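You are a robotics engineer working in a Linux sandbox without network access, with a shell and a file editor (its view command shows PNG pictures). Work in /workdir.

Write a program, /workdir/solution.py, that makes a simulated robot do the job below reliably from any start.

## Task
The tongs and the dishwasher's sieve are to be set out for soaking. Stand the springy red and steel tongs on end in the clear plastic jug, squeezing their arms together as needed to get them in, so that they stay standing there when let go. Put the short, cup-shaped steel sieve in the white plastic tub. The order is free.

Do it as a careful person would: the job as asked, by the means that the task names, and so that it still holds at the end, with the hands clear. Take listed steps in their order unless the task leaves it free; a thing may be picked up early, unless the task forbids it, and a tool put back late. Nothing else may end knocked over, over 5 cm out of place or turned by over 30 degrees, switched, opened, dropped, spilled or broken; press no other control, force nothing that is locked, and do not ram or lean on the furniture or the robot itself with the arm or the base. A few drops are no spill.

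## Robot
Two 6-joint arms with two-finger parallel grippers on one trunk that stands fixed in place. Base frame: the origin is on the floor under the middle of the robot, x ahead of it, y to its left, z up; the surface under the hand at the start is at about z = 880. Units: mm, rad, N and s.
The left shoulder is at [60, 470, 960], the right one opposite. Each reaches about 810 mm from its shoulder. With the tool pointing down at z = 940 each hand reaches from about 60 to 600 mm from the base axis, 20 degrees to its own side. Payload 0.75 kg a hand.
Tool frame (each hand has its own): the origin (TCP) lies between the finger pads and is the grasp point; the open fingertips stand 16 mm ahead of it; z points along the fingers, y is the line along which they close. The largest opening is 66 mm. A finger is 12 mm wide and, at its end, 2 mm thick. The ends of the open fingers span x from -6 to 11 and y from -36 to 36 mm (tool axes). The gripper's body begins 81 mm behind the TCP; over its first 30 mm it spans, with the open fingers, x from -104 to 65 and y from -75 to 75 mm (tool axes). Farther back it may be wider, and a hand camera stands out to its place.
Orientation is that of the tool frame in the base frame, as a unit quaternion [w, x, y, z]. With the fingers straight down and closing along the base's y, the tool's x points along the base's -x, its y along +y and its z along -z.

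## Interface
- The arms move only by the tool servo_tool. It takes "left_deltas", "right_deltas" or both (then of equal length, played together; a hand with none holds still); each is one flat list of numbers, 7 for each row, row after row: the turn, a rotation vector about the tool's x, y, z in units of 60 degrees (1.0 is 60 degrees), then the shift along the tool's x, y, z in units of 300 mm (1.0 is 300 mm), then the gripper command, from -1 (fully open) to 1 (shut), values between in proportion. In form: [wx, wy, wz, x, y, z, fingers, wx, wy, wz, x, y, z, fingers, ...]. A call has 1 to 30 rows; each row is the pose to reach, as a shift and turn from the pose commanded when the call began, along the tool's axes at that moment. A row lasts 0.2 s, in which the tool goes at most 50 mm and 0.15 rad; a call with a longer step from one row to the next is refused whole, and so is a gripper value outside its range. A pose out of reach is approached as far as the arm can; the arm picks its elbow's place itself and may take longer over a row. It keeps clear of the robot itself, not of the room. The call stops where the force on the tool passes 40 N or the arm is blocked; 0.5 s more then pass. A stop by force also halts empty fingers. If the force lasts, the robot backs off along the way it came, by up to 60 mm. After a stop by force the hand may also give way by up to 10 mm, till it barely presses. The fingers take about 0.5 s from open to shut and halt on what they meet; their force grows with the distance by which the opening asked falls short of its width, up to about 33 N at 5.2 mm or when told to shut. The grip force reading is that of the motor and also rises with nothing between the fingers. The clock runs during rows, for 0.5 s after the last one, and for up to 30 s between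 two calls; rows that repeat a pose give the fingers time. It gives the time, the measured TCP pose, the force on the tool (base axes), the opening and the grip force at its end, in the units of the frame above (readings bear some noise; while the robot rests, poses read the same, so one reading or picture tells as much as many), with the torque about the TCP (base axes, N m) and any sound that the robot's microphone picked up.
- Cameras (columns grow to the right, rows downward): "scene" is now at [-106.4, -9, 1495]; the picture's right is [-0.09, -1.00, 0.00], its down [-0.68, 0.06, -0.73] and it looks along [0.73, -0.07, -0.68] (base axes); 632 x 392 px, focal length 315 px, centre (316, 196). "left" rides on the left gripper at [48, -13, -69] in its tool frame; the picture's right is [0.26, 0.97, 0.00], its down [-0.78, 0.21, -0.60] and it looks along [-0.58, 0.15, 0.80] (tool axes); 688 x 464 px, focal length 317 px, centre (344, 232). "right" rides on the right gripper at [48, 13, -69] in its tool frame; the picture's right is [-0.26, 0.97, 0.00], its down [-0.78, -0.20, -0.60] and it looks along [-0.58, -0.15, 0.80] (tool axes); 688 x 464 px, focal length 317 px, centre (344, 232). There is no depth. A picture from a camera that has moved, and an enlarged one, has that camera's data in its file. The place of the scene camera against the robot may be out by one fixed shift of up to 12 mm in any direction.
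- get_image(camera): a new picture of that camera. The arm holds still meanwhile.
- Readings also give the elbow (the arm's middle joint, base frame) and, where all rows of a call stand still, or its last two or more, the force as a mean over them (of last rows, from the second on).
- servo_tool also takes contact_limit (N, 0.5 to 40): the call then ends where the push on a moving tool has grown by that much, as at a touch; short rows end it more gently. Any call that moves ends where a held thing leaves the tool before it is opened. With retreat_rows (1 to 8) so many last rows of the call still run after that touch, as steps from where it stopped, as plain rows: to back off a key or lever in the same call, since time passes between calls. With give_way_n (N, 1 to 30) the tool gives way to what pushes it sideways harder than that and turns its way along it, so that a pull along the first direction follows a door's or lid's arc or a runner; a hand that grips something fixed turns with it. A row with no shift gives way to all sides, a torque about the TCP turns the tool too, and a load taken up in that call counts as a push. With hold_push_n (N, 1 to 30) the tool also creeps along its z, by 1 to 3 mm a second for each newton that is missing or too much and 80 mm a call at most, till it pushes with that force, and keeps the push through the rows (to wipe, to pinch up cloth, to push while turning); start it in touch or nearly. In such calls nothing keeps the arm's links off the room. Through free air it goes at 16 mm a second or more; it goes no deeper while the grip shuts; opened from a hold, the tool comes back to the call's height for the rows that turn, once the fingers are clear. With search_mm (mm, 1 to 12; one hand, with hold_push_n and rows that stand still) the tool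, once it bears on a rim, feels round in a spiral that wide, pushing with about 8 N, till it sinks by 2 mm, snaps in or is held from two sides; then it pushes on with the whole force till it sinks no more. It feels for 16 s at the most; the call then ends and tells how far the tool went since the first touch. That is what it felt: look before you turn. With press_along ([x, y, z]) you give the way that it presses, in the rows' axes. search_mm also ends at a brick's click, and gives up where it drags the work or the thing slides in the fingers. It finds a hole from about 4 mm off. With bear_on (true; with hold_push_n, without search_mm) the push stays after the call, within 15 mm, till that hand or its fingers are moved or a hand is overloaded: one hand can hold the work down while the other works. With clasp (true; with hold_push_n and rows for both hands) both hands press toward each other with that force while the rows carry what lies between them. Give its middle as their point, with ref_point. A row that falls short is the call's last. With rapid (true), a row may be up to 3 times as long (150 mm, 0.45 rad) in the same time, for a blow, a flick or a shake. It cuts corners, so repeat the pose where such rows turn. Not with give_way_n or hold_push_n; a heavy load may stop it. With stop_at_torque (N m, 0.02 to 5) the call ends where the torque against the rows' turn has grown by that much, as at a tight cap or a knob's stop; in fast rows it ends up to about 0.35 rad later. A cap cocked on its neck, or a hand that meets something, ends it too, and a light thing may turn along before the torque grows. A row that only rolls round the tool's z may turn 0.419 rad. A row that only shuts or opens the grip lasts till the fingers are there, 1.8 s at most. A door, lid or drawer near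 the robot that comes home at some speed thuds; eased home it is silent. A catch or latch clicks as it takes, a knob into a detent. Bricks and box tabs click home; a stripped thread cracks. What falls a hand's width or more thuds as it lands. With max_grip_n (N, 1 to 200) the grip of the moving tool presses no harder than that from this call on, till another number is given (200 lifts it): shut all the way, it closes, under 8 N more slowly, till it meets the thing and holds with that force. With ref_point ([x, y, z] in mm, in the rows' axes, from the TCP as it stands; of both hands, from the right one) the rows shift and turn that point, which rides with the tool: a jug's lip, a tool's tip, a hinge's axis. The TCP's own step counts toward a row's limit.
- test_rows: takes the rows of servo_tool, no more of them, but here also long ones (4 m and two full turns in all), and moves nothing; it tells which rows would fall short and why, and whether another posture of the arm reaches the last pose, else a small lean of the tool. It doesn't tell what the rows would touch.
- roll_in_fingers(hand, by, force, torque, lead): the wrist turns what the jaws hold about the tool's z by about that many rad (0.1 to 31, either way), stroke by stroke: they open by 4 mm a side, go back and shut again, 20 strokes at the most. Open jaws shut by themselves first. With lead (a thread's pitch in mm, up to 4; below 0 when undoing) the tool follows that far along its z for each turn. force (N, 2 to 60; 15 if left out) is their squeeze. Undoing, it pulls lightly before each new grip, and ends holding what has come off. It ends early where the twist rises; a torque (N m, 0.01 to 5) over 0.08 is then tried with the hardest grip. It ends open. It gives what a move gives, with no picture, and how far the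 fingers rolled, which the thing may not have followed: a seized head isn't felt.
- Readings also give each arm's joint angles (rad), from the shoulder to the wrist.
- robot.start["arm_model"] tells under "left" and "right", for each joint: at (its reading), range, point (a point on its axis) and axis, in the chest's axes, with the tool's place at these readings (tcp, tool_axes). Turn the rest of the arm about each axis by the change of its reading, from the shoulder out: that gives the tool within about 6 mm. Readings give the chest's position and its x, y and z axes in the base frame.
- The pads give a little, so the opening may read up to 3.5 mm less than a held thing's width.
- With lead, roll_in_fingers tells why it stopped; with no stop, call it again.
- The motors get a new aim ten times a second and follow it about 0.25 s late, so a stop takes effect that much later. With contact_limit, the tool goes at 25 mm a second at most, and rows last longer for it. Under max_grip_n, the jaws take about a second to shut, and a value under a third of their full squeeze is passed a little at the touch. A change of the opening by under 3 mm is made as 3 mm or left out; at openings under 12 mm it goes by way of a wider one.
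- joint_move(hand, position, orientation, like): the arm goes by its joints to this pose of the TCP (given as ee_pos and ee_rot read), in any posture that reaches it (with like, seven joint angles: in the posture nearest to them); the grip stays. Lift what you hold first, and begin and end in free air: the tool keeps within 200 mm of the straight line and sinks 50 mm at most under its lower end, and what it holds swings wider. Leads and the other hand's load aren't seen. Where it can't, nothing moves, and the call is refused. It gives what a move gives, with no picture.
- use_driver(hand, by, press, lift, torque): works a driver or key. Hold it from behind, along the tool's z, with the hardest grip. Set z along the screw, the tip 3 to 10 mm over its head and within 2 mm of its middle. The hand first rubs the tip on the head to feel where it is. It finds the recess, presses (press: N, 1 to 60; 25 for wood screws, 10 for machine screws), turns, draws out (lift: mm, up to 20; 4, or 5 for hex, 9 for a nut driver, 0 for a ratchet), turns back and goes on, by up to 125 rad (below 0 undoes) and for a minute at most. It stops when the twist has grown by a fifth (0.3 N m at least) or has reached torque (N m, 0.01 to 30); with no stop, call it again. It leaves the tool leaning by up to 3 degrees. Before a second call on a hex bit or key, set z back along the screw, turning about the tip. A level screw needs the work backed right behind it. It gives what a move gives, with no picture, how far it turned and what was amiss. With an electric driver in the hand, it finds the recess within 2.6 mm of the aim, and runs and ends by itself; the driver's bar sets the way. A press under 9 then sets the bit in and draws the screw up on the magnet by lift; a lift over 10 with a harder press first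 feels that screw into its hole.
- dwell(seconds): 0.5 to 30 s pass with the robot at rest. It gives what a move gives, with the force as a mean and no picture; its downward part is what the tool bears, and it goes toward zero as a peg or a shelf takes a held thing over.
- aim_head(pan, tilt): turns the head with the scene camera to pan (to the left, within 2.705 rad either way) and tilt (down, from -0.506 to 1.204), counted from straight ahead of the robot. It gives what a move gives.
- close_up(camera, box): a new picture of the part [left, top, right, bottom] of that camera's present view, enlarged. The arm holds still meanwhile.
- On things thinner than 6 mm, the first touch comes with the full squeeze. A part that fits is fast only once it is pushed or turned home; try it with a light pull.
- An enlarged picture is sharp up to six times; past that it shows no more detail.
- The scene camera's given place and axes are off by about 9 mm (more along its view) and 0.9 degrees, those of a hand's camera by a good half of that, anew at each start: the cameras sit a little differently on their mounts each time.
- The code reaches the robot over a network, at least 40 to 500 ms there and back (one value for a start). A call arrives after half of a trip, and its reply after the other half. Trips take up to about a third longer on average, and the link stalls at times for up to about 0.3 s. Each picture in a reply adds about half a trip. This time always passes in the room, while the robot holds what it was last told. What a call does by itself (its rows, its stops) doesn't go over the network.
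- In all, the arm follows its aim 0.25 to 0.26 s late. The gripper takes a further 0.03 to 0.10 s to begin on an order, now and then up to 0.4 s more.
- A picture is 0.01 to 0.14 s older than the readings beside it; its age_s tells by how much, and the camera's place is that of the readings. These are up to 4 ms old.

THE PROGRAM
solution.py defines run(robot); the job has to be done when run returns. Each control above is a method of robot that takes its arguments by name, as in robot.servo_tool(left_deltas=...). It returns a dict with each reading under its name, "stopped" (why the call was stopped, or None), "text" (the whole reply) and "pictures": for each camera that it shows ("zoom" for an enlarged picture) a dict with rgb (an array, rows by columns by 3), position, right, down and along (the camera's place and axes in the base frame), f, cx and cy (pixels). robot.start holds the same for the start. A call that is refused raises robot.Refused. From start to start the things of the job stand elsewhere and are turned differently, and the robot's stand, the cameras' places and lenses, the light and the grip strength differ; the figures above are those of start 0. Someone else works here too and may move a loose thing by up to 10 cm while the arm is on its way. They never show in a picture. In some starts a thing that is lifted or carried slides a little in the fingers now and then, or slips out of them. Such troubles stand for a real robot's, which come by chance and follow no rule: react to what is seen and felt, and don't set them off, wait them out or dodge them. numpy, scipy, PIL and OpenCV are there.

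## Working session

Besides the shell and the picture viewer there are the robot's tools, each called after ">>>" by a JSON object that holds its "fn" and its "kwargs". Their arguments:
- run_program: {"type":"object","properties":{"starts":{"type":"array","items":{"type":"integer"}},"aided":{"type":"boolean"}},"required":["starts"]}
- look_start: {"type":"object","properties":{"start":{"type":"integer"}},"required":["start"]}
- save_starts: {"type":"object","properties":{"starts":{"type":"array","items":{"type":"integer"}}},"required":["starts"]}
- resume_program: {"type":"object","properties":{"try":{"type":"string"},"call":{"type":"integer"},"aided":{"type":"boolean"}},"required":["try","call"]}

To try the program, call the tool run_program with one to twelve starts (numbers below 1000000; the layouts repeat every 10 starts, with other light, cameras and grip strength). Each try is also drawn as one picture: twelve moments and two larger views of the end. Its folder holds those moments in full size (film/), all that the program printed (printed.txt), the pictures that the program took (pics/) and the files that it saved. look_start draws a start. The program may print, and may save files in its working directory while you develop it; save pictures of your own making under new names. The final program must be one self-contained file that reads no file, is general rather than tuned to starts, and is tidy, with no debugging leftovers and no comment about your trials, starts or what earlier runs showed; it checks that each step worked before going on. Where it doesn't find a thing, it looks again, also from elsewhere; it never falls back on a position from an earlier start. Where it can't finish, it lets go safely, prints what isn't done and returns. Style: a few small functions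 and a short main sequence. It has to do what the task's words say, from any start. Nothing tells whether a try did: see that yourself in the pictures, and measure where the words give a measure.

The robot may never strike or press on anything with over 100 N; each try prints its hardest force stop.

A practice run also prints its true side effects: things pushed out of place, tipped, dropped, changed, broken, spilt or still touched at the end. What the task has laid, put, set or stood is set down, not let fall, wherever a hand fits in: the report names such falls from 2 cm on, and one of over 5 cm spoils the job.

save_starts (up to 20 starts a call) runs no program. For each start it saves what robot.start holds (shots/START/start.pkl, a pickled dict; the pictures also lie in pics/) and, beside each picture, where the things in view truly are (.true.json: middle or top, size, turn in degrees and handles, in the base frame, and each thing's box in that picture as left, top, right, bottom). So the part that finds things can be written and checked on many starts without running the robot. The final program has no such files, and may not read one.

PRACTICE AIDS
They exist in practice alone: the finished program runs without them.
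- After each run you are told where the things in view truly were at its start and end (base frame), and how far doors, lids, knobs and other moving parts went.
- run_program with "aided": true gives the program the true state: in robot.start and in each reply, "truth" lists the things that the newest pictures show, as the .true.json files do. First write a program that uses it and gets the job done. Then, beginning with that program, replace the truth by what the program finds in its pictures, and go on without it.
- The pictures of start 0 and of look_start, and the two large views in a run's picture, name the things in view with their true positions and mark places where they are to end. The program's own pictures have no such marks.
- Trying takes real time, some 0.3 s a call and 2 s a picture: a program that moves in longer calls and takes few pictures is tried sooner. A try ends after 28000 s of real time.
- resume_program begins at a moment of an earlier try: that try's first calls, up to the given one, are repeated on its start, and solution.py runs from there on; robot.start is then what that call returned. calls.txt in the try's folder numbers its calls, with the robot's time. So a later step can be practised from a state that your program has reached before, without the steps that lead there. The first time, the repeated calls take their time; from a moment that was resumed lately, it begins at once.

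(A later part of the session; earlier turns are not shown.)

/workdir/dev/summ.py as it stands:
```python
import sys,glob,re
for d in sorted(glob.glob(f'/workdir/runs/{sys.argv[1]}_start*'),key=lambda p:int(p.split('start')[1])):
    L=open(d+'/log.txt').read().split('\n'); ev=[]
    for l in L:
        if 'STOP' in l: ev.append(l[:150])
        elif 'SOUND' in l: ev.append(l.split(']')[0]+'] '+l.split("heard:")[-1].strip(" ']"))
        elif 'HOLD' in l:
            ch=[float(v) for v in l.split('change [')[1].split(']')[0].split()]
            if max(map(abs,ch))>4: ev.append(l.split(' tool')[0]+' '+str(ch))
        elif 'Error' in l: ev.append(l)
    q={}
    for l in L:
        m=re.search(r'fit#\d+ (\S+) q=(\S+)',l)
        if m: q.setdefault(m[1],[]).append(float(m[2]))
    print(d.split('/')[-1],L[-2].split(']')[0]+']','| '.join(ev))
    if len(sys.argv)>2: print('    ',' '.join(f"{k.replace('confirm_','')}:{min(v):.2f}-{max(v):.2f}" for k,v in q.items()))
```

>>> {"fn": "run_program", "kwargs": {"starts": [20,21,22,23,24,25,26,27,28,29], "aided": true}}

```text
start 20: the program ran to its end; ended at 180 s after 112 calls; force stops 0; side effects: none; picture: runs/009_start20/film.png
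truly, at the start (base frame, mm): serving tongs middle [336.0, 150.0, 877.0], turned -90.0 degrees; dosing jug middle [654.0, 56.0, 938.0], turned -144.0 degrees; tank sieve middle [441.0, 100.0, 912.0], turned 70.0 degrees; food tub middle [719.0, 227.0, 900.0], turned 177.0 degrees; tongs' arm middle [370.0, 150.0, 876.0], turned to -0.0 degrees (shut 0.0, open 15.0); fork drawer middle [396.0, -557.0, 737.0], slid to 0.0 (shut 0.0, open 368.0)
truly, at the end (base frame, mm): serving tongs middle [663.0, 96.0, 990.0], turned -52.0 degrees; dosing jug middle [654.0, 56.0, 938.0], turned -144.0 degrees; tank sieve middle [720.0, 228.0, 916.0], turned 116.0 degrees; food tub middle [719.0, 227.0, 900.0], turned 177.0 degrees; fork drawer middle [396.0, -557.0, 737.0], slid to 0.0 (shut 0.0, open 368.0)
truly, parts that move: tongs' arm turns from 0 (shut) to 15 (open) degrees: -0 at the start, -0 to 15 on the way, 0.2 at the end; fork drawer slides from 0 (shut) to 368 (open) mm: 0 at the start, 0 to 0 on the way, 0 at the end; spray gun turns from -35 (shut) to 35 (open) degrees: 0 at the start, 0 to 0 on the way, 0 at the end; swivel spout turns from -50 (shut) to 4 (open) degrees: 0 at the start, 0 to 0 on the way, 0 at the end; cold tap head turns from 0 (shut) to 90 (open) degrees: 0 at the start, 0 to 0 on the way, 0 at the end; spray hose turns from -40 (shut) to 40 (open) degrees: 0 at the start, 0 to 0 on the way, 0 at the end

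start 21: the program ran to its end; ended at 211 s after 104 calls; force stops 0; side effects: none; picture: runs/009_start21/film.png
truly, at the start (base frame, mm): serving tongs middle [377.0, 37.0, 877.0], turned -95.0 degrees; dosing jug middle [543.0, -50.0, 938.0], turned -176.0 degrees; tank sieve middle [500.0, 91.0, 912.0], turned -107.0 degrees; food tub middle [704.0, 128.0, 900.0], turned 8.0 degrees; tongs' arm middle [411.0, 35.0, 876.0], turned to -0.0 degrees (shut 0.0, open 15.0)
truly, at the end (base frame, mm): serving tongs middle [650.0, -5.0, 988.0], turned -65.0 degrees; dosing jug middle [635.0, -36.0, 938.0], turned -176.0 degrees; tank sieve middle [707.0, 133.0, 916.0], turned -56.0 degrees; food tub middle [704.0, 128.0, 900.0], turned 8.0 degrees; spray gun trigger middle [745.0, 427.0, 1181.0], turned to -0.0 degrees (shut 0.0, open 7.0); spray gun middle [745.0, 397.0, 1162.0], turned to 0.0 degrees (shut -35.0, open 35.0); swivel spout middle [746.0, 480.0, 1167.0], turned to 0.0 degrees (shut -50.0, open 4.0)
truly, parts that move: tongs' arm turns from 0 (shut) to 15 (open) degrees: -0 at the start, -0 to 15 on the way, 2.7 at the end; spray gun turns from -35 (shut) to 35 (open) degrees: 0 at the start, 0 to 0 on the way, 0 at the end; spray gun trigger turns from 0 (shut) to 7 (open) degrees: -0 at the start, -0 to -0 on the way, -0 at the end; swivel spout turns from -50 (shut) to 4 (open) degrees: 0 at the start, 0 to 0 on the way, 0 at the end; cold tap head turns from 0 (shut) to 90 (open) degrees: 0 at the start, 0 to 0 on the way, 0 at the end; hot tap head turns from 0 (shut) to 90 (open) degrees: 0 at the start, 0 to 0 on the way, 0 at the end; spray hose turns from -40 (shut) to 40 (open) degrees: 0 at the start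, 0 to 0 on the way, 0 at the end

start 22: the program ran to its end; ended at 181 s after 95 calls; force stops 0; side effects: none; picture: runs/009_start22/film.png
truly, at the start (base frame, mm): serving tongs middle [339.0, 171.0, 877.0], turned -91.0 degrees; dosing jug middle [503.0, 65.0, 938.0], turned 65.0 degrees; tank sieve middle [513.0, 223.0, 912.0], turned -2.0 degrees; food tub middle [713.0, 181.0, 900.0], turned -1.0 degrees; tongs' arm middle [373.0, 171.0, 876.0], turned to -0.0 degrees (shut 0.0, open 15.0); fork drawer middle [396.0, -557.0, 737.0], slid to 0.0 (shut 0.0, open 368.0)
truly, at the end (base frame, mm): serving tongs middle [479.0, 71.0, 989.0], turned -30.0 degrees; dosing jug middle [503.0, 64.0, 938.0], turned 64.0 degrees; tank sieve middle [711.0, 182.0, 916.0], turned -18.0 degrees; food tub middle [713.0, 181.0, 900.0], turned -1.0 degrees; spray gun middle [745.0, 497.0, 1162.0], turned to 0.0 degrees (shut -35.0, open 35.0); fork drawer middle [396.0, -557.0, 737.0], slid to 0.0 (shut 0.0, open 368.0); spray gun trigger middle [745.0, 527.0, 1181.0], turned to -0.0 degrees (shut 0.0, open 7.0); tongs' arm middle [462.0, 44.0, 989.0], turned to 0.9 degrees (shut 0.0, open 15.0)
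truly, parts that move: tongs' arm turns from 0 (shut) to 15 (open) degrees: -0 at the start, -0 to 15 on the way, 0.9 at the end; fork drawer slides from 0 (shut) to 368 (open) mm: 0 at the start, 0 to 0 on the way, 0 at the end; spray gun turns from -35 (shut) to 35 (open) degrees: 0 at the start, 0 to 0 on the way, 0 at the end; spout valve turns from 0 (shut) to 90 (open) degrees: 90 at the start, 90 to 90 on the way, 90 at the end; spray hose turns from -40 (shut) to 40 (open) degrees: 0 at the start, 0 to 0 on the way, 0 at the end; spray gun trigger turns from 0 (shut) to 7 (open) degrees: -0 at the start, -0 to -0 on the way, -0 at the end; swivel spout turns from -50 (shut) to 4 (open) degrees: 0 at the start, 0 to 0 on the way, 0 at the end; cold tap head turns from 0 (shut) to 90 (open) degrees: 0 at the start, 0 to 0 on the way, 0 at the end

start 23: the program ran to its end; ended at 207 s after 110 calls; force stops 0; side effects: none; picture: runs/009_start23/film.png
truly, at the start (base frame, mm): serving tongs middle [336.0, 50.0, 877.0], turned -90.0 degrees; dosing jug middle [592.0, -48.0, 938.0], turned 12.0 degrees; tank sieve middle [431.0, 55.0, 912.0], turned -88.0 degrees; food tub middle [705.0, 110.0, 900.0], turned -2.0 degrees; tongs' arm middle [370.0, 50.0, 876.0], turned to -0.0 degrees (shut 0.0, open 15.0)
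truly, at the end (base frame, mm): serving tongs middle [572.0, -22.0, 989.0], turned -66.0 degrees; dosing jug middle [592.0, -48.0, 938.0], turned 12.0 degrees; tank sieve middle [703.0, 116.0, 916.0], turned -51.0 degrees; food tub middle [705.0, 110.0, 900.0], turned -2.0 degrees; spray gun trigger middle [745.0, 427.0, 1181.0], turned to -0.0 degrees (shut 0.0, open 7.0); spray gun middle [745.0, 397.0, 1162.0], turned to 0.0 degrees (shut -35.0, open 35.0); swivel spout middle [746.0, 480.0, 1167.0], turned to 0.0 degrees (shut -50.0, open 4.0)
truly, parts that move: tongs' arm turns from 0 (shut) to 15 (open) degrees: -0 at the start, -0 to 15 on the way, 0.2 at the end; spray gun trigger turns from 0 (shut) to 7 (open) degrees: -0 at the start, -0 to -0 on the way, -0 at the end; spray gun turns from -35 (shut) to 35 (open) degrees: 0 at the start, 0 to 0 on the way, 0 at the end; swivel spout turns from -50 (shut) to 4 (open) degrees: 0 at the start, 0 to 0 on the way, 0 at the end; cold tap head turns from 0 (shut) to 90 (open) degrees: 0 at the start, 0 to 0 on the way, 0 at the end
the sieve is not where it was

start 24: the program ran to its end; ended at 184 s after 99 calls; force stops 0; side effects: none; picture: runs/009_start24/film.png
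truly, at the start (base frame, mm): serving tongs middle [336.0, 100.0, 877.0], turned -90.0 degrees; dosing jug middle [451.0, 48.0, 938.0], turned 174.0 degrees; tank sieve middle [477.0, 196.0, 912.0], turned -89.0 degrees; food tub middle [648.0, 115.0, 900.0], turned 114.0 degrees; tongs' arm middle [370.0, 100.0, 876.0], turned to -0.0 degrees (shut 0.0, open 15.0)
truly, at the end (base frame, mm): serving tongs middle [456.0, 73.0, 989.0], turned -41.0 degrees; dosing jug middle [451.0, 48.0, 938.0], turned 174.0 degrees; tank sieve middle [640.0, 121.0, 916.0], turned -45.0 degrees; food tub middle [648.0, 115.0, 900.0], turned 114.0 degrees; tongs' arm middle [434.0, 48.0, 989.0], turned to 0.1 degrees (shut 0.0, open 15.0); spray gun middle [745.0, 447.0, 1162.0], turned to 0.0 degrees (shut -35.0, open 35.0); spray gun trigger middle [745.0, 477.0, 1181.0], turned to -0.0 degrees (shut 0.0, open 7.0); swivel spout middle [746.0, 530.0, 1167.0], turned to 0.0 degrees (shut -50.0, open 4.0)
truly, parts that move: tongs' arm turns from 0 (shut) to 15 (open) degrees: -0 at the start, -0 to 15 on the way, 0.1 at the end; spray gun turns from -35 (shut) to 35 (open) degrees: 0 at the start, 0 to 0 on the way, 0 at the end; spray gun trigger turns from 0 (shut) to 7 (open) degrees: -0 at the start, -0 to -0 on the way, -0 at the end; spout valve turns from 0 (shut) to 90 (open) degrees: 90 at the start, 90 to 90 on the way, 90 at the end; cold tap head turns from 0 (shut) to 90 (open) degrees: 0 at the start, 0 to 0 on the way, 0 at the end; swivel spout turns from -50 (shut) to 4 (open) degrees: 0 at the start, 0 to 0 on the way, 0 at the end

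start 25: the program ran to its end; ended at 213 s after 100 calls; force stops 0; side effects: none; picture: runs/009_start25/film.png
truly, at the start (base frame, mm): serving tongs middle [336.0, 150.0, 877.0], turned -90.0 degrees; dosing jug middle [462.0, 79.0, 938.0], turned 94.0 degrees; tank sieve middle [512.0, 243.0, 912.0], turned -32.0 degrees; food tub middle [713.0, 138.0, 900.0], turned 78.0 degrees; tongs' arm middle [370.0, 150.0, 876.0], turned to -0.0 degrees (shut 0.0, open 15.0); fork drawer middle [396.0, -557.0, 737.0], slid to 0.0 (shut 0.0, open 368.0)
truly, at the end (base frame, mm): serving tongs middle [448.0, 84.0, 988.0], turned -36.0 degrees; dosing jug middle [462.0, 79.0, 938.0], turned 94.0 degrees; tank sieve middle [716.0, 141.0, 916.0], turned -34.0 degrees; food tub middle [713.0, 138.0, 900.0], turned 78.0 degrees; tongs' arm middle [429.0, 58.0, 989.0], turned to 1.0 degrees (shut 0.0, open 15.0); fork drawer middle [396.0, -557.0, 737.0], slid to 0.0 (shut 0.0, open 368.0); spray gun middle [745.0, 497.0, 1162.0], turned to 0.0 degrees (shut -35.0, open 35.0); spray gun trigger middle [745.0, 527.0, 1181.0], turned to -0.0 degrees (shut 0.0, open 7.0)
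truly, parts that move: tongs' arm turns from 0 (shut) to 15 (open) degrees: -0 at the start, -0 to 15 on the way, 1 at the end; fork drawer slides from 0 (shut) to 368 (open) mm: 0 at the start, 0 to 0 on the way, 0 at the end; spray gun turns from -35 (shut) to 35 (open) degrees: 0 at the start, 0 to 0 on the way, 0 at the end; spray gun trigger turns from 0 (shut) to 7 (open) degrees: -0 at the start, -0 to -0 on the way, -0 at the end; swivel spout turns from -50 (shut) to 4 (open) degrees: 0 at the start, 0 to 0 on the way, 0 at the end; cold tap head turns from 0 (shut) to 90 (open) degrees: 0 at the start, 0 to 0 on the way, 0 at the end

start 26: the program ran to its end; ended at 202 s after 93 calls; force stops 0; side effects: none; picture: runs/009_start26/film.png
truly, at the start (base frame, mm): serving tongs middle [336.0, 50.0, 877.0], turned -90.0 degrees; dosing jug middle [560.0, -54.0, 938.0], turned -90.0 degrees; tank sieve middle [427.0, 21.0, 912.0], turned 53.0 degrees; food tub middle [667.0, 119.0, 900.0], turned -13.0 degrees; tongs' arm middle [370.0, 50.0, 876.0], turned to -0.0 degrees (shut 0.0, open 15.0)
truly, at the end (base frame, mm): serving tongs middle [561.0, -3.0, 989.0], turned -69.0 degrees; dosing jug middle [560.0, -55.0, 938.0], turned -90.0 degrees; tank sieve middle [671.0, 122.0, 916.0], turned 109.0 degrees; food tub middle [667.0, 119.0, 900.0], turned -13.0 degrees; spray gun trigger middle [745.0, 427.0, 1181.0], turned to -0.0 degrees (shut 0.0, open 7.0); spray gun middle [745.0, 397.0, 1162.0], turned to 0.0 degrees (shut -35.0, open 35.0); swivel spout middle [746.0, 480.0, 1167.0], turned to 0.0 degrees (shut -50.0, open 4.0)
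truly, parts that move: tongs' arm turns from 0 (shut) to 15 (open) degrees: -0 at the start, -0 to 15 on the way, 0 at the end; spray gun trigger turns from 0 (shut) to 7 (open) degrees: -0 at the start, -0 to -0 on the way, -0 at the end; spray gun turns from -35 (shut) to 35 (open) degrees: 0 at the start, 0 to 0 on the way, 0 at the end; swivel spout turns from -50 (shut) to 4 (open) degrees: 0 at the start, 0 to 0 on the way, 0 at the end; spout valve turns from 0 (shut) to 90 (open) degrees: 90 at the start, 90 to 90 on the way, 90 at the end; spray hose turns from -40 (shut) to 40 (open) degrees: 0 at the start, 0 to 0 on the way, 0 at the end; cold tap head turns from 0 (shut) to 90 (open) degrees: 0 at the start, 0 to 0 on the way, 0 at the end

start 27: the program ran to its end; ended at 420 s after 225 calls; force stops 0; side effects: none; picture: runs/009_start27/film.png
truly, at the start (base frame, mm): serving tongs middle [404.0, 198.0, 877.0], turned -92.0 degrees; dosing jug middle [539.0, 58.0, 938.0], turned 170.0 degrees; tank sieve middle [511.0, 215.0, 912.0], turned 64.0 degrees; food tub middle [719.0, 186.0, 900.0], turned 178.0 degrees; tongs' arm middle [438.0, 198.0, 876.0], turned to -0.0 degrees (shut 0.0, open 15.0); fork drawer middle [396.0, -557.0, 737.0], slid to 0.0 (shut 0.0, open 368.0)
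truly, at the end (base frame, mm): serving tongs middle [538.0, 140.0, 990.0], turned -50.0 degrees; dosing jug middle [528.0, 114.0, 938.0], turned 170.0 degrees; tank sieve middle [716.0, 192.0, 916.0], turned 111.0 degrees; food tub middle [719.0, 186.0, 900.0], turned 178.0 degrees; tongs' arm middle [512.0, 119.0, 990.0], turned to 0.0 degrees (shut 0.0, open 15.0); fork drawer middle [396.0, -557.0, 737.0], slid to 0.0 (shut 0.0, open 368.0)
truly, parts that move: tongs' arm turns from 0 (shut) to 15 (open) degrees: -0 at the start, -0 to 15 on the way, 0 at the end; fork drawer slides from 0 (shut) to 368 (open) mm: 0 at the start, 0 to 0 on the way, 0 at the end; spray gun turns from -35 (shut) to 35 (open) degrees: 0 at the start, 0 to 0 on the way, 0 at the end; spout valve turns from 0 (shut) to 90 (open) degrees: 90 at the start, 90 to 90 on the way, 90 at the end; spray hose turns from -40 (shut) to 40 (open) degrees: 0 at the start, 0 to 0 on the way, 0 at the end; cold tap head turns from 0 (shut) to 90 (open) degrees: 0 at the start, 0 to 0 on the way, 0 at the end
the tongs is not where it was
the sieve is not where it was
the sieve is not where it was
the sieve is not where it was
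the sieve is not where it was
the sieve is not where it was
the sieve is not where it was
Not done: the sieve into the tub, the tongs into the jug

start 28: the program ran to its end; ended at 191 s after 97 calls; force stops 0; side effects: none; picture: runs/009_start28/film.png
truly, at the start (base frame, mm): serving tongs middle [336.0, 50.0, 877.0], turned -90.0 degrees; dosing jug middle [650.0, -43.0, 938.0], turned 32.0 degrees; tank sieve middle [448.0, 42.0, 912.0], turned 177.0 degrees; food tub middle [719.0, 134.0, 900.0], turned 0.0 degrees; tongs' arm middle [370.0, 50.0, 876.0], turned to -0.0 degrees (shut 0.0, open 15.0)
truly, at the end (base frame, mm): serving tongs middle [632.0, -23.0, 990.0], turned -59.0 degrees; dosing jug middle [650.0, -43.0, 938.0], turned 32.0 degrees; tank sieve middle [716.0, 141.0, 916.0], turned 170.0 degrees; food tub middle [719.0, 134.0, 900.0], turned 0.0 degrees; spray gun trigger middle [745.0, 427.0, 1181.0], turned to -0.0 degrees (shut 0.0, open 7.0); spray gun middle [745.0, 397.0, 1162.0], turned to 0.0 degrees (shut -35.0, open 35.0); swivel spout middle [746.0, 480.0, 1167.0], turned to 0.0 degrees (shut -50.0, open 4.0)
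truly, parts that move: tongs' arm turns from 0 (shut) to 15 (open) degrees: -0 at the start, -0 to 15 on the way, 0.1 at the end; spray gun turns from -35 (shut) to 35 (open) degrees: 0 at the start, 0 to 0 on the way, 0 at the end; swivel spout turns from -50 (shut) to 4 (open) degrees: 0 at the start, 0 to 0 on the way, 0 at the end; spray gun trigger turns from 0 (shut) to 7 (open) degrees: -0 at the start, -0 to -0 on the way, -0 at the end; cold tap head turns from 0 (shut) to 90 (open) degrees: 0 at the start, 0 to 0 on the way, 0 at the end; hot tap head turns from 0 (shut) to 90 (open) degrees: 0 at the start, 0 to 0 on the way, 0 at the end

start 29: the program ran to its end; ended at 348 s after 204 calls; force stops 0; side effects: none; picture: runs/009_start29/film.png
truly, at the start (base frame, mm): serving tongs middle [336.0, 150.0, 877.0], turned -90.0 degrees; dosing jug middle [522.0, 51.0, 938.0], turned -100.0 degrees; tank sieve middle [419.0, 207.0, 912.0], turned 92.0 degrees; food tub middle [730.0, 173.0, 900.0], turned -87.0 degrees; tongs' arm middle [370.0, 150.0, 876.0], turned to -0.0 degrees (shut 0.0, open 15.0); fork drawer middle [396.0, -557.0, 737.0], slid to 0.0 (shut 0.0, open 368.0)
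truly, at the end (base frame, mm): serving tongs middle [493.0, 101.0, 994.0], turned -26.0 degrees; dosing jug middle [515.0, 54.0, 938.0], turned -99.0 degrees; tank sieve middle [726.0, 178.0, 916.0], turned 129.0 degrees; food tub middle [730.0, 173.0, 900.0], turned -87.0 degrees; tongs' arm middle [478.0, 71.0, 994.0], turned to -0.0 degrees (shut 0.0, open 15.0); fork drawer middle [396.0, -557.0, 737.0], slid to 0.0 (shut 0.0, open 368.0)
truly, parts that move: tongs' arm turns from 0 (shut) to 15 (open) degrees: -0 at the start, -0 to 15 on the way, -0 at the end; fork drawer slides from 0 (shut) to 368 (open) mm: 0 at the start, 0 to 0 on the way, 0 at the end; spray gun turns from -35 (shut) to 35 (open) degrees: 0 at the start, 0 to 0 on the way, 0 at the end; swivel spout turns from -50 (shut) to 4 (open) degrees: 0 at the start, 0 to 0 on the way, 0 at the end; cold tap head turns from 0 (shut) to 90 (open) degrees: 0 at the start, 0 to 0 on the way, 0 at the end
the sieve is not where it was
the sieve is not where it was
the sieve is not where it was
the sieve is not where it was
the sieve is not where it was
the sieve is not where it was
the sieve is not where it was
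Not done: the sieve into the tub
```

```bash
cd /workdir; python3 dev/summ.py 009 q; grep -v '^\[[0-9]*\] \(travel\|straight\)' runs/009_start27/log.txt | cut -c1-190 | sed -n 20,110p
```

```text
009_start20 [178] [83] HOLD sieve [2.4, 4.5, -2.0]| [90] HOLD sieve [4.9, -4.2, 2.7]
     sieve:0.36-0.94 tub:0.70-1.00 jug:0.38-0.72 tongs:0.77-0.95 pick:0.69-0.74 check_hold:0.66-0.85 check_hold2:0.68-0.91
009_start21 [200] [93] HOLD sieve [5.6, 3.9, -7.4]| [144] thud| [147] HOLD tongs [0.0, 11.2, -0.1]| [169] HOLD tongs [-0.8, 11.4, 0.5]
     sieve:0.60-0.93 tub:0.46-1.00 jug:0.18-0.82 tongs:0.44-0.93 pick:0.75-0.86 check_hold:0.32-0.92 check_hold2:0.67-0.89
009_start22 [171] [123] thud
     sieve:0.64-0.94 tub:0.47-0.98 jug:0.48-0.85 tongs:0.44-0.93 pick:0.84-0.97 check_hold:0.38-0.86 check_hold2:0.38-0.69
009_start23 [197] [113] HOLD sieve [5.4, -0.2, -9.4]| [150] thud
     sieve:-0.06-0.89 tub:0.51-0.96 jug:0.27-0.85 tongs:0.33-0.91 pick:0.15-0.90 check_hold:0.59-0.93 check_hold2:0.71-0.88
009_start24 [175] [82] HOLD sieve [-1.0, -21.4, 0.9]| [89] HOLD sieve [-4.5, 4.3, -2.3]| [127] thud| [130] HOLD tongs [-0.3, 16.6, 0.0]
     sieve:0.45-0.92 tub:0.41-0.99 jug:0.50-0.84 tongs:0.45-0.94 pick:0.74-0.80 check_hold:0.21-0.90 check_hold2:0.50-0.92
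009_start25 [198] [97] HOLD sieve [10.6, -1.1, 2.6]| [146] thud
     sieve:0.36-0.92 tub:0.50-0.97 jug:0.45-0.89 tongs:0.42-0.92 pick:0.71-0.82 check_hold:0.45-0.90 check_hold2:0.58-0.85
009_start26 [192] [100] HOLD sieve [7.2, 1.3, -1.9]| [140] thud
     sieve:0.40-0.95 tub:0.47-1.01 jug:0.28-0.91 tongs:0.42-0.90 pick:0.76-0.93 check_hold:0.67-0.91 check_hold2:0.79-0.90
009_start27 [420] [92] HOLD sieve [1.5, 18.7, -8.9]| [100] HOLD sieve [7.1, -2.1, 3.5]| [169] thud| [173] HOLD tongs [0.3, 34.8, -0.2]
     sieve:0.30-0.94 tub:0.46-0.91 jug:0.19-0.85 tongs:0.45-0.89 pick:0.08-0.72 check_hold:0.26-0.92 check_hold2:0.73-0.90
009_start28 [188] [98] HOLD sieve [-2.0, 5.1, 2.5]| [139] thud
     sieve:0.43-0.94 tub:0.57-0.99 jug:0.35-0.80 tongs:0.72-0.92 pick:0.76-0.93 check_hold:0.04-0.88 check_hold2:0.09-0.71
009_start29 [348] [90] HOLD sieve [6.8, 0.9, -10.8]| [128] thud| [153] HOLD tongs [-0.1, 11.8, 0.6]
     sieve:0.36-0.93 tub:0.47-0.95 jug:0.41-0.86 tongs:0.72-0.93 pick:-0.04-0.92 check_hold:0.32-0.87 check_hold2:0.44-0.89
[28] adjust [ 0.5 -0.3 -0.3 -3.5  1.2 -1.8] [ 4.   1.6 -3.2] [ 6.2 -0.9 -4.1] {'sieve': 80, 'tub': 54, 'jug': 21, 'tongs': 0, 'fingers': 67}
[36] adjust [ 0.5  1.7 -2.5 -4.2  0.7 -2.2] [ 4.1  1.7 -3.6] [ 9.  -4.9  3.3] {'sieve': 7, 'tub': 78, 'jug': 39, 'tongs': 1, 'fingers': 69}
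[56] adjust [ 0.5  0.4 -0.6 -4.2 -0.  -2.2] [ 4.1  1.7 -3.6] [ 5.2 -3.2  1.4] {'sieve': 76, 'tub': 77, 'jug': 19, 'tongs': 2, 'fingers': 70}
[72] fit#13 confirm_tub q=0.79  moved [-0.9  0.   0.7] turn [-0.4 -0.3 -0.1] at [724.7 198.  868.7]
[72] fit#14 confirm_sieve q=0.93  moved [-0.7 -0.2  0.6] turn [-0.7 -0.   0. ] at [516.5 224.2 868.6]
[72] fit#15 confirm_jug q=0.19  moved [ 0.7 -1.2  1. ] turn [ 0.4  0.2 -0. ] at [566.6  64.4 869. ]
[72] fit#16 confirm_jug q=0.79  moved [-0.4  0.4  0.3] turn [0.3 0.2 0. ] at [557.5 122.1 864.8]
[72] fit#17 confirm_jug q=0.50  moved [ 3.9 -0.  -1.4] turn [-0.2 -0.6  0. ] at [593.6 -71.  833.3]
[72] fit#18 confirm_jug q=0.47  moved [-1.5  0.9 -0.1] turn [0.1 0.  0. ] at [328.6 -69.8 874.7]
[72] fit#19 confirm_tongs q=0.88  moved [-1.1  0.3  0.4] turn [-0.  -0.1  0.3] at [426.3 322.1 868.4]
[83] fit#20 pick q=0.72  moved [-3.4 -0.6 -4.3] turn [ 0.1 -0.3  0.8] at [513.1 223.6 863.7]
[89]    truth tank sieve [509.0, 216.0, 913.0] 64.0 0 [868.0, 957.0]
[89] grip calls 44-44  at [514.6 221.2 943.8] w 2.9 gf 33.6 F [-0.3, 1.4, 2.1]
[92]    truth tank sieve [505.0, 206.0, 983.0] 56.0 18 [928.0, 1039.0]
[92] fit#21 check_hold q=0.35  moved [-1.  -7.2 -3.1] turn [-0.1  0.5  0.1] at [511.6 217.9 934. ]
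[92] fit#22 check_hold2 q=0.74  moved [-11.8 -22.5   6.9] turn [ 1.5 18.8 -8.9] at [500.8 202.6 944.1]
[92] fit#23 check_hold2 q=0.74  moved [-11.8 -22.5   7. ] turn [ 1.5 18.8 -8.9] at [500.8 202.6 944.1]
[92] fit#24 check_hold2 q=0.74  moved [-11.7 -22.4   6.9] turn [ 1.5 18.7 -8.9] at [500.9 202.7 944. ]
[92] HOLD sieve tool in thing [-0.6 -0.1 77. ] change [ 1.5 18.7 -8.9] thing mid [509.4 214.2 986.7] tilt 19
[99]    truth tank sieve [696.0, 198.0, 1003.0] 115.0 14 [946.0, 1060.0]
[100]    truth tank sieve [696.0, 198.0, 1001.0] 115.0 14 [944.0, 1058.0]
[100] fit#25 check_hold q=0.63  moved [-2.   1.2 -3.7] turn [ 0.1 -0.2 -0.1] at [710.5 203.7 960. ]
[100] fit#26 check_hold2 q=0.89  moved [-12.5  -1.7  -5.9] turn [ 7.1 -2.1  3.6] at [700.  200.8 957.8]
[100] fit#27 check_hold2 q=0.89  moved [-12.3  -1.6  -6.1] turn [ 7.1 -2.1  3.6] at [700.3 200.8 957.6]
[100] fit#28 check_hold2 q=0.90  moved [-12.5  -1.7  -5.9] turn [ 7.1 -2.1  3.5] at [700.1 200.8 957.8]
[100] HOLD sieve tool in thing [-3.  -2.6 81. ] change [ 7.1 -2.1  3.5] thing mid [ 694.7  206.6 1002.1] tilt 10
[100] fit#29 confirm_tub q=0.84  moved [ 0.4 -0.   0.1] turn [-0.2 -0.3 -0.1] at [725.1 198.  868.1]
[104]    truth tank sieve [705.0, 196.0, 1003.0] 111.0 20 [942.0, 1065.0]
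[107]    truth tank sieve [707.0, 197.0, 969.0] 112.0 14 [912.0, 1026.0]
[107] fit#30 check_hold q=0.92  moved [-0.1  0.9  0.1] turn [-0.   0.   0.1] at [712.3 204.5 925.7]
[107] HOLD sieve tool in thing [-3.9 -2.3 80.8] change [-0.   0.   0.1] thing mid [705.6 207.3 970.1] tilt 9
[107] fit#31 confirm_tub q=0.83  moved [0.4 0.5 0.1] turn [-0.3  0.1  0.2] at [725.5 198.4 868.2]
[110]    truth tank sieve [713.0, 192.0, 934.0] 112.0 8 [883.0, 985.0]
[110] fit#32 check_hold q=0.67  moved [0.9 0.4 0.9] turn [-0.4 -0.3  0. ] at [714.6 202.  891.4]
[110] fit#33 check_hold2 q=0.74  moved [4.9 2.8 1.9] turn [-3.6 -1.1 -0.9] at [718.6 204.3 892.4]
[110] fit#34 check_hold2 q=0.75  moved [5.5 2.8 1.7] turn [-3.8 -0.9 -0.1] at [719.1 204.3 892.1]
[110] fit#35 check_hold2 q=0.74  moved [5.2 2.8 1.7] turn [-3.6 -1.  -0.4] at [718.9 204.3 892.1]
[110] HOLD sieve tool in thing [-3.4 -1.8 79.9] change [-0.4 -0.3  0. ] thing mid [712.2 202.6 936.3] tilt 3
[110] fit#36 confirm_tub q=0.90  moved [-0.   0.2  0.2] turn [-0.2  0.1 -0.2] at [725.5 198.7 868.4]
[114]    truth tank sieve [714.0, 192.0, 919.0] 111.0 4 [871.0, 967.0]
[116]    truth tank sieve [716.0, 192.0, 916.0] 111.0 0 [872.0, 961.0]
[116] grip calls 59-59  at [717.1 200.7 953.2] w 28.1 gf 0.1 F [-27.5, 9.3, -3.5]
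[128] fit#37 confirm_tub q=0.91  moved [-0.4 -0.4 -0.2] turn [0.3 0.  0.1] at [725.1 198.3 868.2]
[128] fit#38 confirm_sieve q=0.72  moved [ 1.9  0.1 -2.1] turn [ 1.3 -0.8  0. ] at [717.4 203.1 874.5]
[128] fit#39 confirm_sieve q=0.72  moved [-0.9 -0.3  0.3] turn [-0.2 -0.2  0. ] at [754.5 210.  849.1]
[128] fit#40 confirm_sieve q=0.55  moved [ 4.   0.2 -0.8] turn [ 0.2 -0.2  0. ] at [463.4 -58.7 834.6]
[128] fit#41 confirm_sieve q=0.45  moved [ 1.2 -2.9  1.1] turn [0.  0.1 0. ] at [485.2 112.  879.4]
[128] fit#42 confirm_jug q=0.80  moved [-1.3 -0.2 -1.9] turn [-0.3 -0.  -0. ] at [556.2 121.9 866.1]
[128] fit#43 confirm_tongs q=0.88  moved [-0.1 -0.   0.2] turn [-0.1  0.1  0.2] at [426.2 322.1 868.2]
[140] fit#44 pick q=0.50  moved [ 1.1  0.1 -1.4] turn [-0.   0.1 -0.3] at [427.2 322.2 866.6]
[150] fit#45 confirm_tub q=0.89  moved [-0.3 -0.3  0.6] turn [-0.3 -0.1  0.1] at [724.8 197.9 868.6]
[150] fit#46 confirm_sieve q=0.72  moved [7.9 1.8 0.7] turn [-0.8  0.6 -0. ] at [725.3 204.8 868.7]
[150] fit#47 confirm_sieve q=0.71  moved [-1.2 -0.7  0.1] turn [-0.5 -0.1 -0. ] at [754.2 209.5 849.2]
[150] fit#48 confirm_sieve q=0.53  moved [ 6.  -0.6 -0.8] turn [-0.1 -0.2  0. ] at [464.  -58.7 835.8]
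[150] fit#49 confirm_sieve q=0.47  moved [ 0.8 -3.3  1.4] turn [ 0.  -0.1  0. ] at [486.  111.9 878.7]
[150] fit#50 confirm_jug q=0.80  moved [ 0.1 -0.1 -2. ] turn [-0.3 -0.1  0. ] at [556.3 121.8 866. ]
[150] fit#51 confirm_tongs q=0.89  moved [0.4 0.  0.1] turn [-0.1  0.2 -0. ] at [426.6 322.1 868.1]
[162] fit#52 pick q=0.55  moved [ 0.5  0.3 -0.8] turn [-0.   0.  -0.1] at [427.  322.4 867.2]
[169]    truth serving tongs [420.0, 198.0, 877.0] -85.0 1 [868.0, 886.0]
[169] SOUND 86 ['heard: thud']
[169] grip calls 86-86  at [425.4 272.3 882. ] w 16.2 gf 31.1 F [6.8, 0.1, 7.0]
[173]    truth serving tongs [420.0, 207.0, 951.0] -84.0 36 [871.0, 1030.0]
[173] fit#53 check_hold q=0.26  moved [-1.3  2.1 -0.9] turn [-0.   0.2 -0.3] at [426.3 325.2 973.5]
[173] fit#54 check_hold2 q=0.79  moved [ 0.5 -8.4 33.6] turn [ 0.3 34.8 -0.2] at [ 428.1  314.7 1008. ]
[173] fit#55 check_hold2 q=0.79  moved [ 0.4 -8.5 33.7] turn [ 0.3 34.9 -0.1] at [ 428.   314.6 1008.1]
[173] fit#56 check_hold2 q=0.78  moved [ 0.3 -8.5 33.8] turn [ 0.2 34.9 -0.1] at [ 427.9  314.5 1008.2]
[173] HOLD tongs tool in thing [45.1 -0.9  8.5] change [ 0.3 34.8 -0.2] thing mid [424.3 215.4 949.2] tilt 35
[180]    truth serving tongs [415.0, 157.0, 1104.0] -90.0 75 [1007.0, 1200.0]
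[187]    truth serving tongs [501.0, 151.0, 1138.0] -57.0 114 [1021.0, 1256.0]
[188]    truth serving tongs [502.0, 150.0, 1140.0] -57.0 114 [1023.0, 1257.0]
[188] fit#57 check_hold q=0.72  moved [-2.6 -1.5 -5.3] turn [-0.  -1.5 -0.5] at [ 473.8  182.3 1246.4]
[188] fit#58 check_hold2 q=0.81  moved [ 2.6 -3.6 -5.6] turn [-0.2 -3.8 -0.5] at [ 479.   180.2 1246.1]
[188] fit#59 check_hold2 q=0.81  moved [ 2.8 -3.5 -5.7] turn [-0.3 -3.8 -0.5] at [ 479.2  180.2 1246. ]
[188] fit#60 check_hold2 q=0.81  moved [ 2.7 -3.6 -5.7] turn [-0.3 -3.8 -0.6] at [ 479.   180.2 1246.1]
[188] HOLD tongs tool in thing [41.1 -3.1  3.7] change [-0.  -1.5 -0.5] thing mid [ 508.2  156.4 1139.4] tilt 116
[188] fit#61 confirm_jug q=0.78  moved [-0.   0.2 -2. ] turn [-0.3 -0.1  0. ] at [556.3 122.  866. ]
[193]    truth serving tongs [515.0, 141.0, 1077.0] -62.0 109 [957.0, 1198.0]
[193] fit#62 check_hold q=0.78  moved [-0.2 -3.3 -1.5] turn [ 0.  -1.3 -1. ] at [ 494.6  166.1 1185.1]
[193] HOLD tongs tool in thing [39.2 -5.2  3.8] change [ 0.  -1.3 -1. ] thing mid [ 520.2  147.6 1074.2] tilt 110
[193] fit#63 confirm_jug q=0.81  moved [ 0.3  0.  -0.4] turn [-0. -0. -0.] at [556.6 122.1 865.7]
[196]    truth serving tongs [526.0, 134.0, 1014.0] -70.0 105 [892.0, 1137.0]
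[196] fit#64 check_hold q=0.73  moved [-0.4 -0.7 -0.7] turn [-0.   0.  -0.6] at [ 512.8  154.3 1123.7]
[196] fit#65 check_hold2 q=0.73  moved [-0.6 -0.9 -1.8] turn [-0.1  0.3 -0.9] at [ 512.6  154.2 1122.7]
[196] fit#66 check_hold2 q=0.73  moved [-0.8 -0.9 -1.8] turn [-0.1  0.3 -0.9] at [ 512.4  154.2 1122.7]
[196] fit#67 check_hold2 q=0.73  moved [-0.7 -0.9 -1.8] turn [-0.1  0.3 -0.9] at [ 512.5  154.2 1122.7]
[196] HOLD tongs tool in thing [38.5 -5.5  3.7] change [-0.   0.  -0.6] thing mid [ 531.1  140.7 1010.7] tilt 106
[196] fit#68 confirm_jug q=0.76  moved [ 0.2 -0.1 -0.2] turn [ 0.1  0.1 -0. ] at [556.8 122.  865.5]
[200]    truth serving tongs [531.0, 130.0, 995.0] -74.0 103 [872.0, 1118.0]
[204]    truth serving tongs [538.0, 140.0, 990.0] -50.0 111 [872.0, 1108.0]
[204] grip calls 101-101  at [ 529.9  150.8 1066.9] w 54.4 gf 0.0 F [-4.6, 3.6, 1.2]
[212] fit#69 confirm_tub q=0.85  moved [0.2 0.3 0.3] turn [-0.4 -0.1 -0.3] at [725.1 198.2 868.3]
```

```bash
cd /workdir; grep -v '^\[[0-9]*\] \(travel\|straight\)' runs/009_start27/log.txt | cut -c1-190 | sed -n '1,20p;110,135p'; grep -v '^\[[0-9]*\] \(travel\|straight\)' runs/009_start29/log.txt | cut -c1-190 | sed -n '45,110p'
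```

```text
[0]    truth serving tongs [404.0, 198.0, 877.0] -92.0 1 [867.0, 886.0]
[0]    truth dosing jug [539.0, 58.0, 938.0] 170.0 0 [868.0, 1008.0]
[0]    truth tank sieve [511.0, 215.0, 912.0] 64.0 0 [868.0, 957.0]
[0]    truth food tub [719.0, 186.0, 900.0] 178.0 0 [868.0, 933.0]
[5] fit#1 confirm_sieve q=0.93  moved [-15.3  -5.2  13.5] turn [ 0.1 -0.   0. ] at [504.2 235.8 858.9]
[5] fit#2 confirm_sieve q=0.94  moved [-18.4  -6.5  15.4] turn [-0.1 -0.  -0. ] at [504.8 235.8 858.2]
[5] fit#3 confirm_sieve q=0.57  moved [ 26.7   3.5 -20.6] turn [0.4 0.4 0. ] at [716.5  93.2 845.7]
[5] fit#4 confirm_tub q=0.82  moved [ 2.   1.1 -2. ] turn [-0.5 -0.9  0.6] at [710.9 209.4 856.9]
[5] fit#5 confirm_tub q=0.50  moved [ 1.2 -2.2 -2.8] turn [ 0.1 -0.2 -0.7] at [ 759.5 -104.9  867.3]
[5] fit#6 confirm_tub q=0.46  moved [ 2.5  0.1 -2.2] turn [ 0.3 -0.3  0.7] at [759.8 -68.8 865.2]
[5] fit#7 confirm_jug q=0.85  moved [ 1.4  0.4 -2.4] turn [ 0.4  0.6 -0. ] at [554.5  77.3 855.9]
[5] fit#8 confirm_jug q=0.56  moved [ 18.   -0.9 -19.2] turn [-0.1  0.1 -0. ] at [591.1 -60.5 806.9]
[5] fit#9 confirm_jug q=0.55  moved [ 13.9   0.2 -10.9] turn [ 0.5  0.9 -0. ] at [591.3 -58.6 836. ]
[5] fit#10 confirm_tongs q=0.88  moved [ 2.3  0.6 -3.4] turn [-0.1  0.1  0.2] at [419.8 333.9 853. ]
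[5] fit#11 confirm_tongs q=0.77  moved [ 3.  -0.3 -0.7] turn [ 0.3 -0.  -0.7] at [414.6 319.8 860.8]
[5] fit#12 confirm_tongs q=0.68  moved [ 3.3 -0.9 -2.8] turn [-0.   0.2 -0.5] at [694.6  13.8 855.2]
[5] adjust [0. 0. 0. 0. 0. 0.] [0. 0. 0.] [-2.3 -0.2 -4.6] {'tongs': 127}
[25] adjust [-0.2 -0.5 -0.2 -3.2  1.4 -2.6] [ 4.   1.7 -3.2] [ 0.6 -0.7 -3.8] {'sieve': 114, 'tub': 96, 'jug': 50, 'tongs': 114, 'fingers': 71}
[28]    truth dosing jug [527.0, 114.0, 938.0] 170.0 0 [868.0, 1008.0]
[28] adjust [ 0.5 -0.3 -0.3 -3.5  1.2 -1.8] [ 4.   1.6 -3.2] [ 6.2 -0.9 -4.1] {'sieve': 80, 'tub': 54, 'jug': 21, 'tongs': 0, 'fingers': 67}
[212] fit#69 confirm_tub q=0.85  moved [0.2 0.3 0.3] turn [-0.4 -0.1 -0.3] at [725.1 198.2 868.3]
[212] fit#70 confirm_sieve q=0.49  moved [ 1.4  0.6 -0.1] turn [ 0.6 -0.5 -0. ] at [726.7 205.4 867.9]
[212] fit#71 confirm_sieve q=0.51  moved [ 5.1 -0.2 -1.3] turn [0.3 0.3 0. ] at [463.8 -58.5 834.5]
[212] fit#72 confirm_sieve q=0.47  moved [-0.4 -0.3 -0.2] turn [-0.4 -0.4  0. ] at [658.3 236.8 882.9]
[212] fit#73 confirm_sieve q=0.42  moved [ 1.6  0.4 -0.6] turn [ 0.2  0.1 -0. ] at [547.2 -74.6 875.2]
[212] fit#74 confirm_jug q=0.70  moved [ 1.1  0.2 -0.6] turn [-0. -0.  0.] at [557.9 122.2 864.9]
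[212] fit#75 confirm_jug q=0.48  moved [ 3.1 -0.2 -0.7] turn [-0.1 -0.5 -0. ] at [593.4 -71.  833.2]
[212] fit#76 confirm_jug q=0.69  moved [-1.   0.2  0.9] turn [0.2 0.1 0. ] at [557.7 122.3 865.2]
[212] fit#77 confirm_jug q=0.41  moved [ 1.7  0.5 -0.5] turn [ 0.1 -0.2  0. ] at [590.  -69.2 860.1]
[212] fit#78 confirm_tongs q=0.45  moved [-2.1  2.2 -2.3] turn [ 4.  -2.3 -2.7] at [ 518.5  152.8 1102.1]
[212] fit#79 confirm_tongs q=0.73  moved [3.2 1.2 0.3] turn [ 0.1  0.3 -1. ] at [727.1   3.4 862.9]
[212] fit#80 confirm_tongs q=0.49  moved [0.7 0.1 0. ] turn [ 0.1 -0.3 -1. ] at [610.4 127.2 870.4]
[212] fit#81 confirm_tongs q=0.53  moved [ 0.9 -0.5  1.5] turn [-3.4  0.8 -0.6] at [ 500.8  162.1 1098.1]
[236] fit#82 pick q=0.15  moved [-0.2 -1.7  2.5] turn [-0.  -0.1 -2.2] at [463.6 -60.2 870.5]
[249] fit#83 confirm_tub q=0.83  moved [-0.4 -0.2  0.7] turn [-0.3 -0.1  0.3] at [724.7 198.  868.7]
[249] fit#84 confirm_sieve q=0.30  moved [-0.7  0.3 -0.1] turn [-0.2  0.   0. ] at [463.1 -58.2 867.9]
[249] fit#85 confirm_sieve q=0.54  moved [ 4.   1.3 -0.4] turn [0.3 0.3 0. ] at [456.1 -56.9 842.1]
[249] fit#86 confirm_sieve q=0.45  moved [-1.7 -1.   0.2] turn [-0.2  0.1  0. ] at [669.2 240.9 874.2]
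[249] fit#87 confirm_sieve q=0.41  moved [ 2.5  0.3 -0.6] turn [ 0.5  0.1 -0. ] at [552.  -75.7 871.3]
[249] fit#88 confirm_jug q=0.69  moved [-1.4  0.  -1.7] turn [-0.4 -0.3  0. ] at [556.5 122.2 866.3]
[249] fit#89 confirm_jug q=0.48  moved [ 3.4  0.  -1.3] turn [-0.3 -0.2  0. ] at [591.1 -71.  834.8]
[249] fit#90 confirm_jug q=0.69  moved [-0.5  0.1  0.3] turn [ 0.1  0.1 -0. ] at [557.4 122.1 865.4]
[249] fit#91 confirm_jug q=0.46  moved [-1.  -1.4 -0.4] turn [-0.5  0.5  0. ] at [466.1 -45.  886.7]
[249] fit#92 confirm_tongs q=0.72  moved [-4.6  0.5 -1.3] turn [0.2 0.6 0.2] at [722.5   3.9 866.7]
[249] fit#93 confirm_tongs q=0.78  moved [0.8 1.  2.5] turn [0.6 0.6 0.1] at [ 473.   153.9 1100. ]
[249] fit#94 confirm_tongs q=0.69  moved [-0.4  0.3 -0.3] turn [-0.2  0.2  0.3] at [714.    1.5 864.1]
[96] fit#27 check_hold2 q=0.76  moved [5.2 3.6 2.1] turn [-4.7 -0.5  5. ] at [727.7 188.7 891.2]
[96] fit#28 check_hold2 q=0.76  moved [5.1 3.6 2.2] turn [-4.7 -0.5  5. ] at [727.6 188.7 891.2]
[96] fit#29 check_hold2 q=0.74  moved [4.8 3.3 2.6] turn [-5.   0.1  2.9] at [727.3 188.4 891.7]
[96] HOLD sieve tool in thing [-3.9 -6.2 79.2] change [-0.2 -0.1  0. ] thing mid [721.5 185.9 934.2] tilt 2
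[96] fit#30 confirm_tub q=0.90  moved [0.3 0.1 0.1] turn [ 0.  -0.2  0.1] at [734.6 180.  869. ]
[98]    truth tank sieve [723.0, 177.0, 919.0] 130.0 5 [871.0, 968.0]
[100]    truth tank sieve [726.0, 178.0, 916.0] 129.0 0 [872.0, 961.0]
[100] grip calls 54-54  at [732.7 184.3 952.2] w 28.1 gf 0.1 F [-14.3, 2.6, 2.2]
[112] fit#31 confirm_tub q=0.95  moved [-0.4 -0.1  0. ] turn [-0.   0.1 -0.4] at [734.2 179.8 869.1]
[112] fit#32 confirm_sieve q=0.80  moved [ 3.6  1.1 -1.3] turn [ 1.  -0.7 -0. ] at [728.6 184.5 872.9]
[112] fit#33 confirm_jug q=0.78  moved [-0.3 -0.  -0.3] turn [ 0.   0.1 -0. ] at [532.2  76.  867.7]
[112] fit#34 confirm_tongs q=0.92  moved [ 0.2  0.1 -1.8] turn [ 0.2  0.2 -0. ] at [355.1 269.2 866.2]
[121] fit#35 pick q=0.92  moved [-0.4 -1.6 -0.5] turn [ 0.1  0.1 -0.6] at [354.7 267.7 867.5]
[128]    truth serving tongs [348.0, 149.0, 877.0] -83.0 0 [868.0, 886.0]
[128] SOUND 65 ['heard: thud']
[128] grip calls 65-65  at [353.1 207.4 887.1] w 16.2 gf 30.4 F [-3.8, 3.6, 7.1]
[131]    truth serving tongs [348.0, 150.0, 986.0] -83.0 0 [977.0, 996.0]
[131] fit#36 check_hold q=0.83  moved [-2.  -1.  -3.3] turn [ 0.  -0.2  0.4] at [353.2 268.1 973.9]
[131] HOLD tongs tool in thing [59.4  0.2 22.8] change [ 0.  -0.2  0.4] thing mid [353.7 153.1 982.5] tilt 0
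[138]    truth serving tongs [458.0, 134.0, 1106.0] -106.0 62 [1032.0, 1179.0]
[144]    truth serving tongs [501.0, 79.0, 1157.0] -66.0 99 [1032.0, 1281.0]
[145]    truth serving tongs [502.0, 78.0, 1155.0] -65.0 99 [1031.0, 1279.0]
[145] fit#37 check_hold q=0.54  moved [-0.1  0.3  0.3] turn [-0.1 -0.3 -0.3] at [ 508.2   86.6 1271.3]
[145] fit#38 check_hold2 q=0.60  moved [ 1.2  0.4 -0.7] turn [ 0.1 -2.2  1. ] at [ 509.5   86.6 1270.3]
[145] fit#39 check_hold2 q=0.60  moved [ 1.5  0.4 -0.8] turn [ 0.1 -2.3  1. ] at [ 509.8   86.6 1270.2]
[145] fit#40 check_hold2 q=0.60  moved [ 1.6  0.4 -0.8] turn [ 0.1 -2.3  1. ] at [ 509.9   86.6 1270.2]
[145] HOLD tongs tool in thing [59.8  0.8 22.4] change [-0.1 -0.3 -0.3] thing mid [ 515.7   84.1 1156.2] tilt 98
[145] fit#41 confirm_jug q=0.82  moved [ 0.2  0.  -0.3] turn [-0.   0.1 -0. ] at [532.4  76.  867.7]
[149]    truth serving tongs [499.0, 77.0, 1078.0] -62.0 100 [954.0, 1202.0]
[149] fit#42 check_hold q=0.37  moved [-0.5  0.  -0.7] turn [-0.1 -0.2 -0.3] at [ 501.5   88.5 1194. ]
[149] fit#43 check_hold2 q=0.44  moved [ 3.  -1.7 -6.3] turn [-0.6 -4.3 -0.6] at [ 505.    86.8 1188.5]
[149] fit#44 check_hold2 q=0.44  moved [ 3.1 -1.7 -6.3] turn [-0.7 -4.3 -0.6] at [ 505.1   86.8 1188.4]
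[149] fit#45 check_hold2 q=0.44  moved [ 3.1 -1.7 -6.3] turn [-0.7 -4.4 -0.6] at [ 505.1   86.8 1188.4]
[149] HOLD tongs tool in thing [59.8  0.8 22.4] change [ 0. -0.  0.] thing mid [ 512.5   83.5 1080. ] tilt 100
[149] fit#46 confirm_jug q=0.86  moved [ 0.2 -0.  -0.2] turn [ 0.1  0.  -0. ] at [532.6  76.  867.5]
[153]    truth serving tongs [497.0, 78.0, 1011.0] -59.0 101 [887.0, 1135.0]
[153] fit#47 check_hold q=0.32  moved [-1.5 -1.3 -2.3] turn [-0.   0.3  0. ] at [ 496.1   88.  1126.2]
[153] fit#48 check_hold2 q=0.53  moved [-11.8   6.9   5.4] turn [-0.1 11.8  0.5] at [ 485.7   96.2 1133.9]
[153] fit#49 check_hold2 q=0.53  moved [-11.7   7.    5.4] turn [-0.1 11.8  0.6] at [ 485.8   96.2 1133.9]
[153] fit#50 check_hold2 q=0.53  moved [-11.7   7.    5.3] turn [-0.1 11.8  0.5] at [ 485.8   96.2 1133.8]
[153] HOLD tongs tool in thing [64.3  1.2 23.8] change [-0.1 11.8  0.6] thing mid [ 519.1   79.2 1024.7] tilt 113
[153] fit#51 confirm_jug q=0.83  moved [ 0.5 -0.1 -0.4] turn [ 0.  -0.1  0. ] at [533.1  75.9 867.1]
[157]    truth serving tongs [487.0, 83.0, 1005.0] -117.0 90 [880.0, 1129.0]
[157]    truth dosing jug [515.0, 55.0, 938.0] -99.0 0 [868.0, 1008.0]
[160]    truth serving tongs [487.0, 84.0, 996.0] -114.0 90 [872.0, 1120.0]
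[163]    truth serving tongs [493.0, 101.0, 994.0] -26.0 102 [872.0, 1116.0]
[163] grip calls 81-81  at [ 489.7   96.7 1037.6] w 53.6 gf 0.1 F [1.1, 0.3, 4.0]
[179] fit#52 confirm_tub q=0.82  moved [0.3 0.1 0.9] turn [-0.  -0.3  0.1] at [734.5 179.9 868.9]
[179] fit#53 confirm_sieve q=0.51  moved [6.  1.2 1. ] turn [ 0.7 -0.4 -0. ] at [734.5 185.7 869. ]
[179] fit#54 confirm_sieve q=0.52  moved [-1.7 -1.   1. ] turn [ 0.3 -0.5  0. ] at [755.5 190.9 855.7]
[179] fit#55 confirm_sieve q=0.52  moved [-0.  -0.5 -0.3] turn [-0.   0.7  0. ] at [631.5 192.  871.1]
[179] fit#56 confirm_sieve q=0.40  moved [-3.6 -1.6  0. ] turn [ 0.2 -0.1  0. ] at [482.9 -63.9 857.3]
[179] fit#57 confirm_jug q=0.62  moved [-7.3  3.5  0. ] turn [-0.1  0.   0. ] at [525.8  79.4 867.1]
[179] fit#58 confirm_jug q=0.62  moved [-0.1  0.2 -0.6] turn [ 0.1 -0.   0. ] at [525.5  79.2 867.4]
[179] fit#59 confirm_jug q=0.47  moved [-1.6 -0.5  0. ] turn [-0.7  0.2  0. ] at [331.3 -74.6 869.1]
[179] fit#60 confirm_jug q=0.46  moved [ 2.5 -0.4 -1.7] turn [-0.4  0.1 -0. ] at [599.3 -75.1 852.1]
[179] fit#61 confirm_tongs q=0.75  moved [-4.8  7.6 -6.1] turn [ 5.7 -0.6 -2.2] at [ 491.9  100.9 1114.4]
[192] fit#62 pick q=0.07  moved [-6.5  0.  -1.7] turn [-0.  -0.   0.7] at [625.1 192.  866.3]
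[203] fit#63 confirm_tub q=0.83  moved [0.1 0.  0.8] turn [-0.  -0.3  0.1] at [734.6 179.9 868.8]
[203] fit#64 confirm_sieve q=0.57  moved [3.8 1.3 0.3] turn [ 0.5 -0.3 -0. ] at [635.3 193.3 868.3]
[203] fit#65 confirm_sieve q=0.49  moved [-2.3 -1.1  0.8] turn [0.1 0.  0. ] at [748.7 188.9 859.9]
[203] fit#66 confirm_sieve q=0.41  moved [-3.1  2.1  0.2] turn [-0.1 -0.6  0. ] at [453.6 -57.9 845.2]
[203] fit#67 confirm_sieve q=0.54  moved [-0.3 -0.3 -0.7] turn [-0.   0.6  0. ] at [635.5 192.5 868.2]
[203] fit#68 confirm_jug q=0.62  moved [-0.2 -0.2 -0.6] turn [0.1 0.2 0. ] at [525.6  79.2 867.4]
[203] fit#69 confirm_jug q=0.43  moved [-0.6 -0.2  0.1] turn [-0.1  0.  -0. ] at [560.8 -66.5 855.5]
[203] fit#70 confirm_jug q=0.50  moved [-1.1 -0.6 -1.7] turn [-0.7  0.1  0. ] at [329.5 -74.6 869.7]
```

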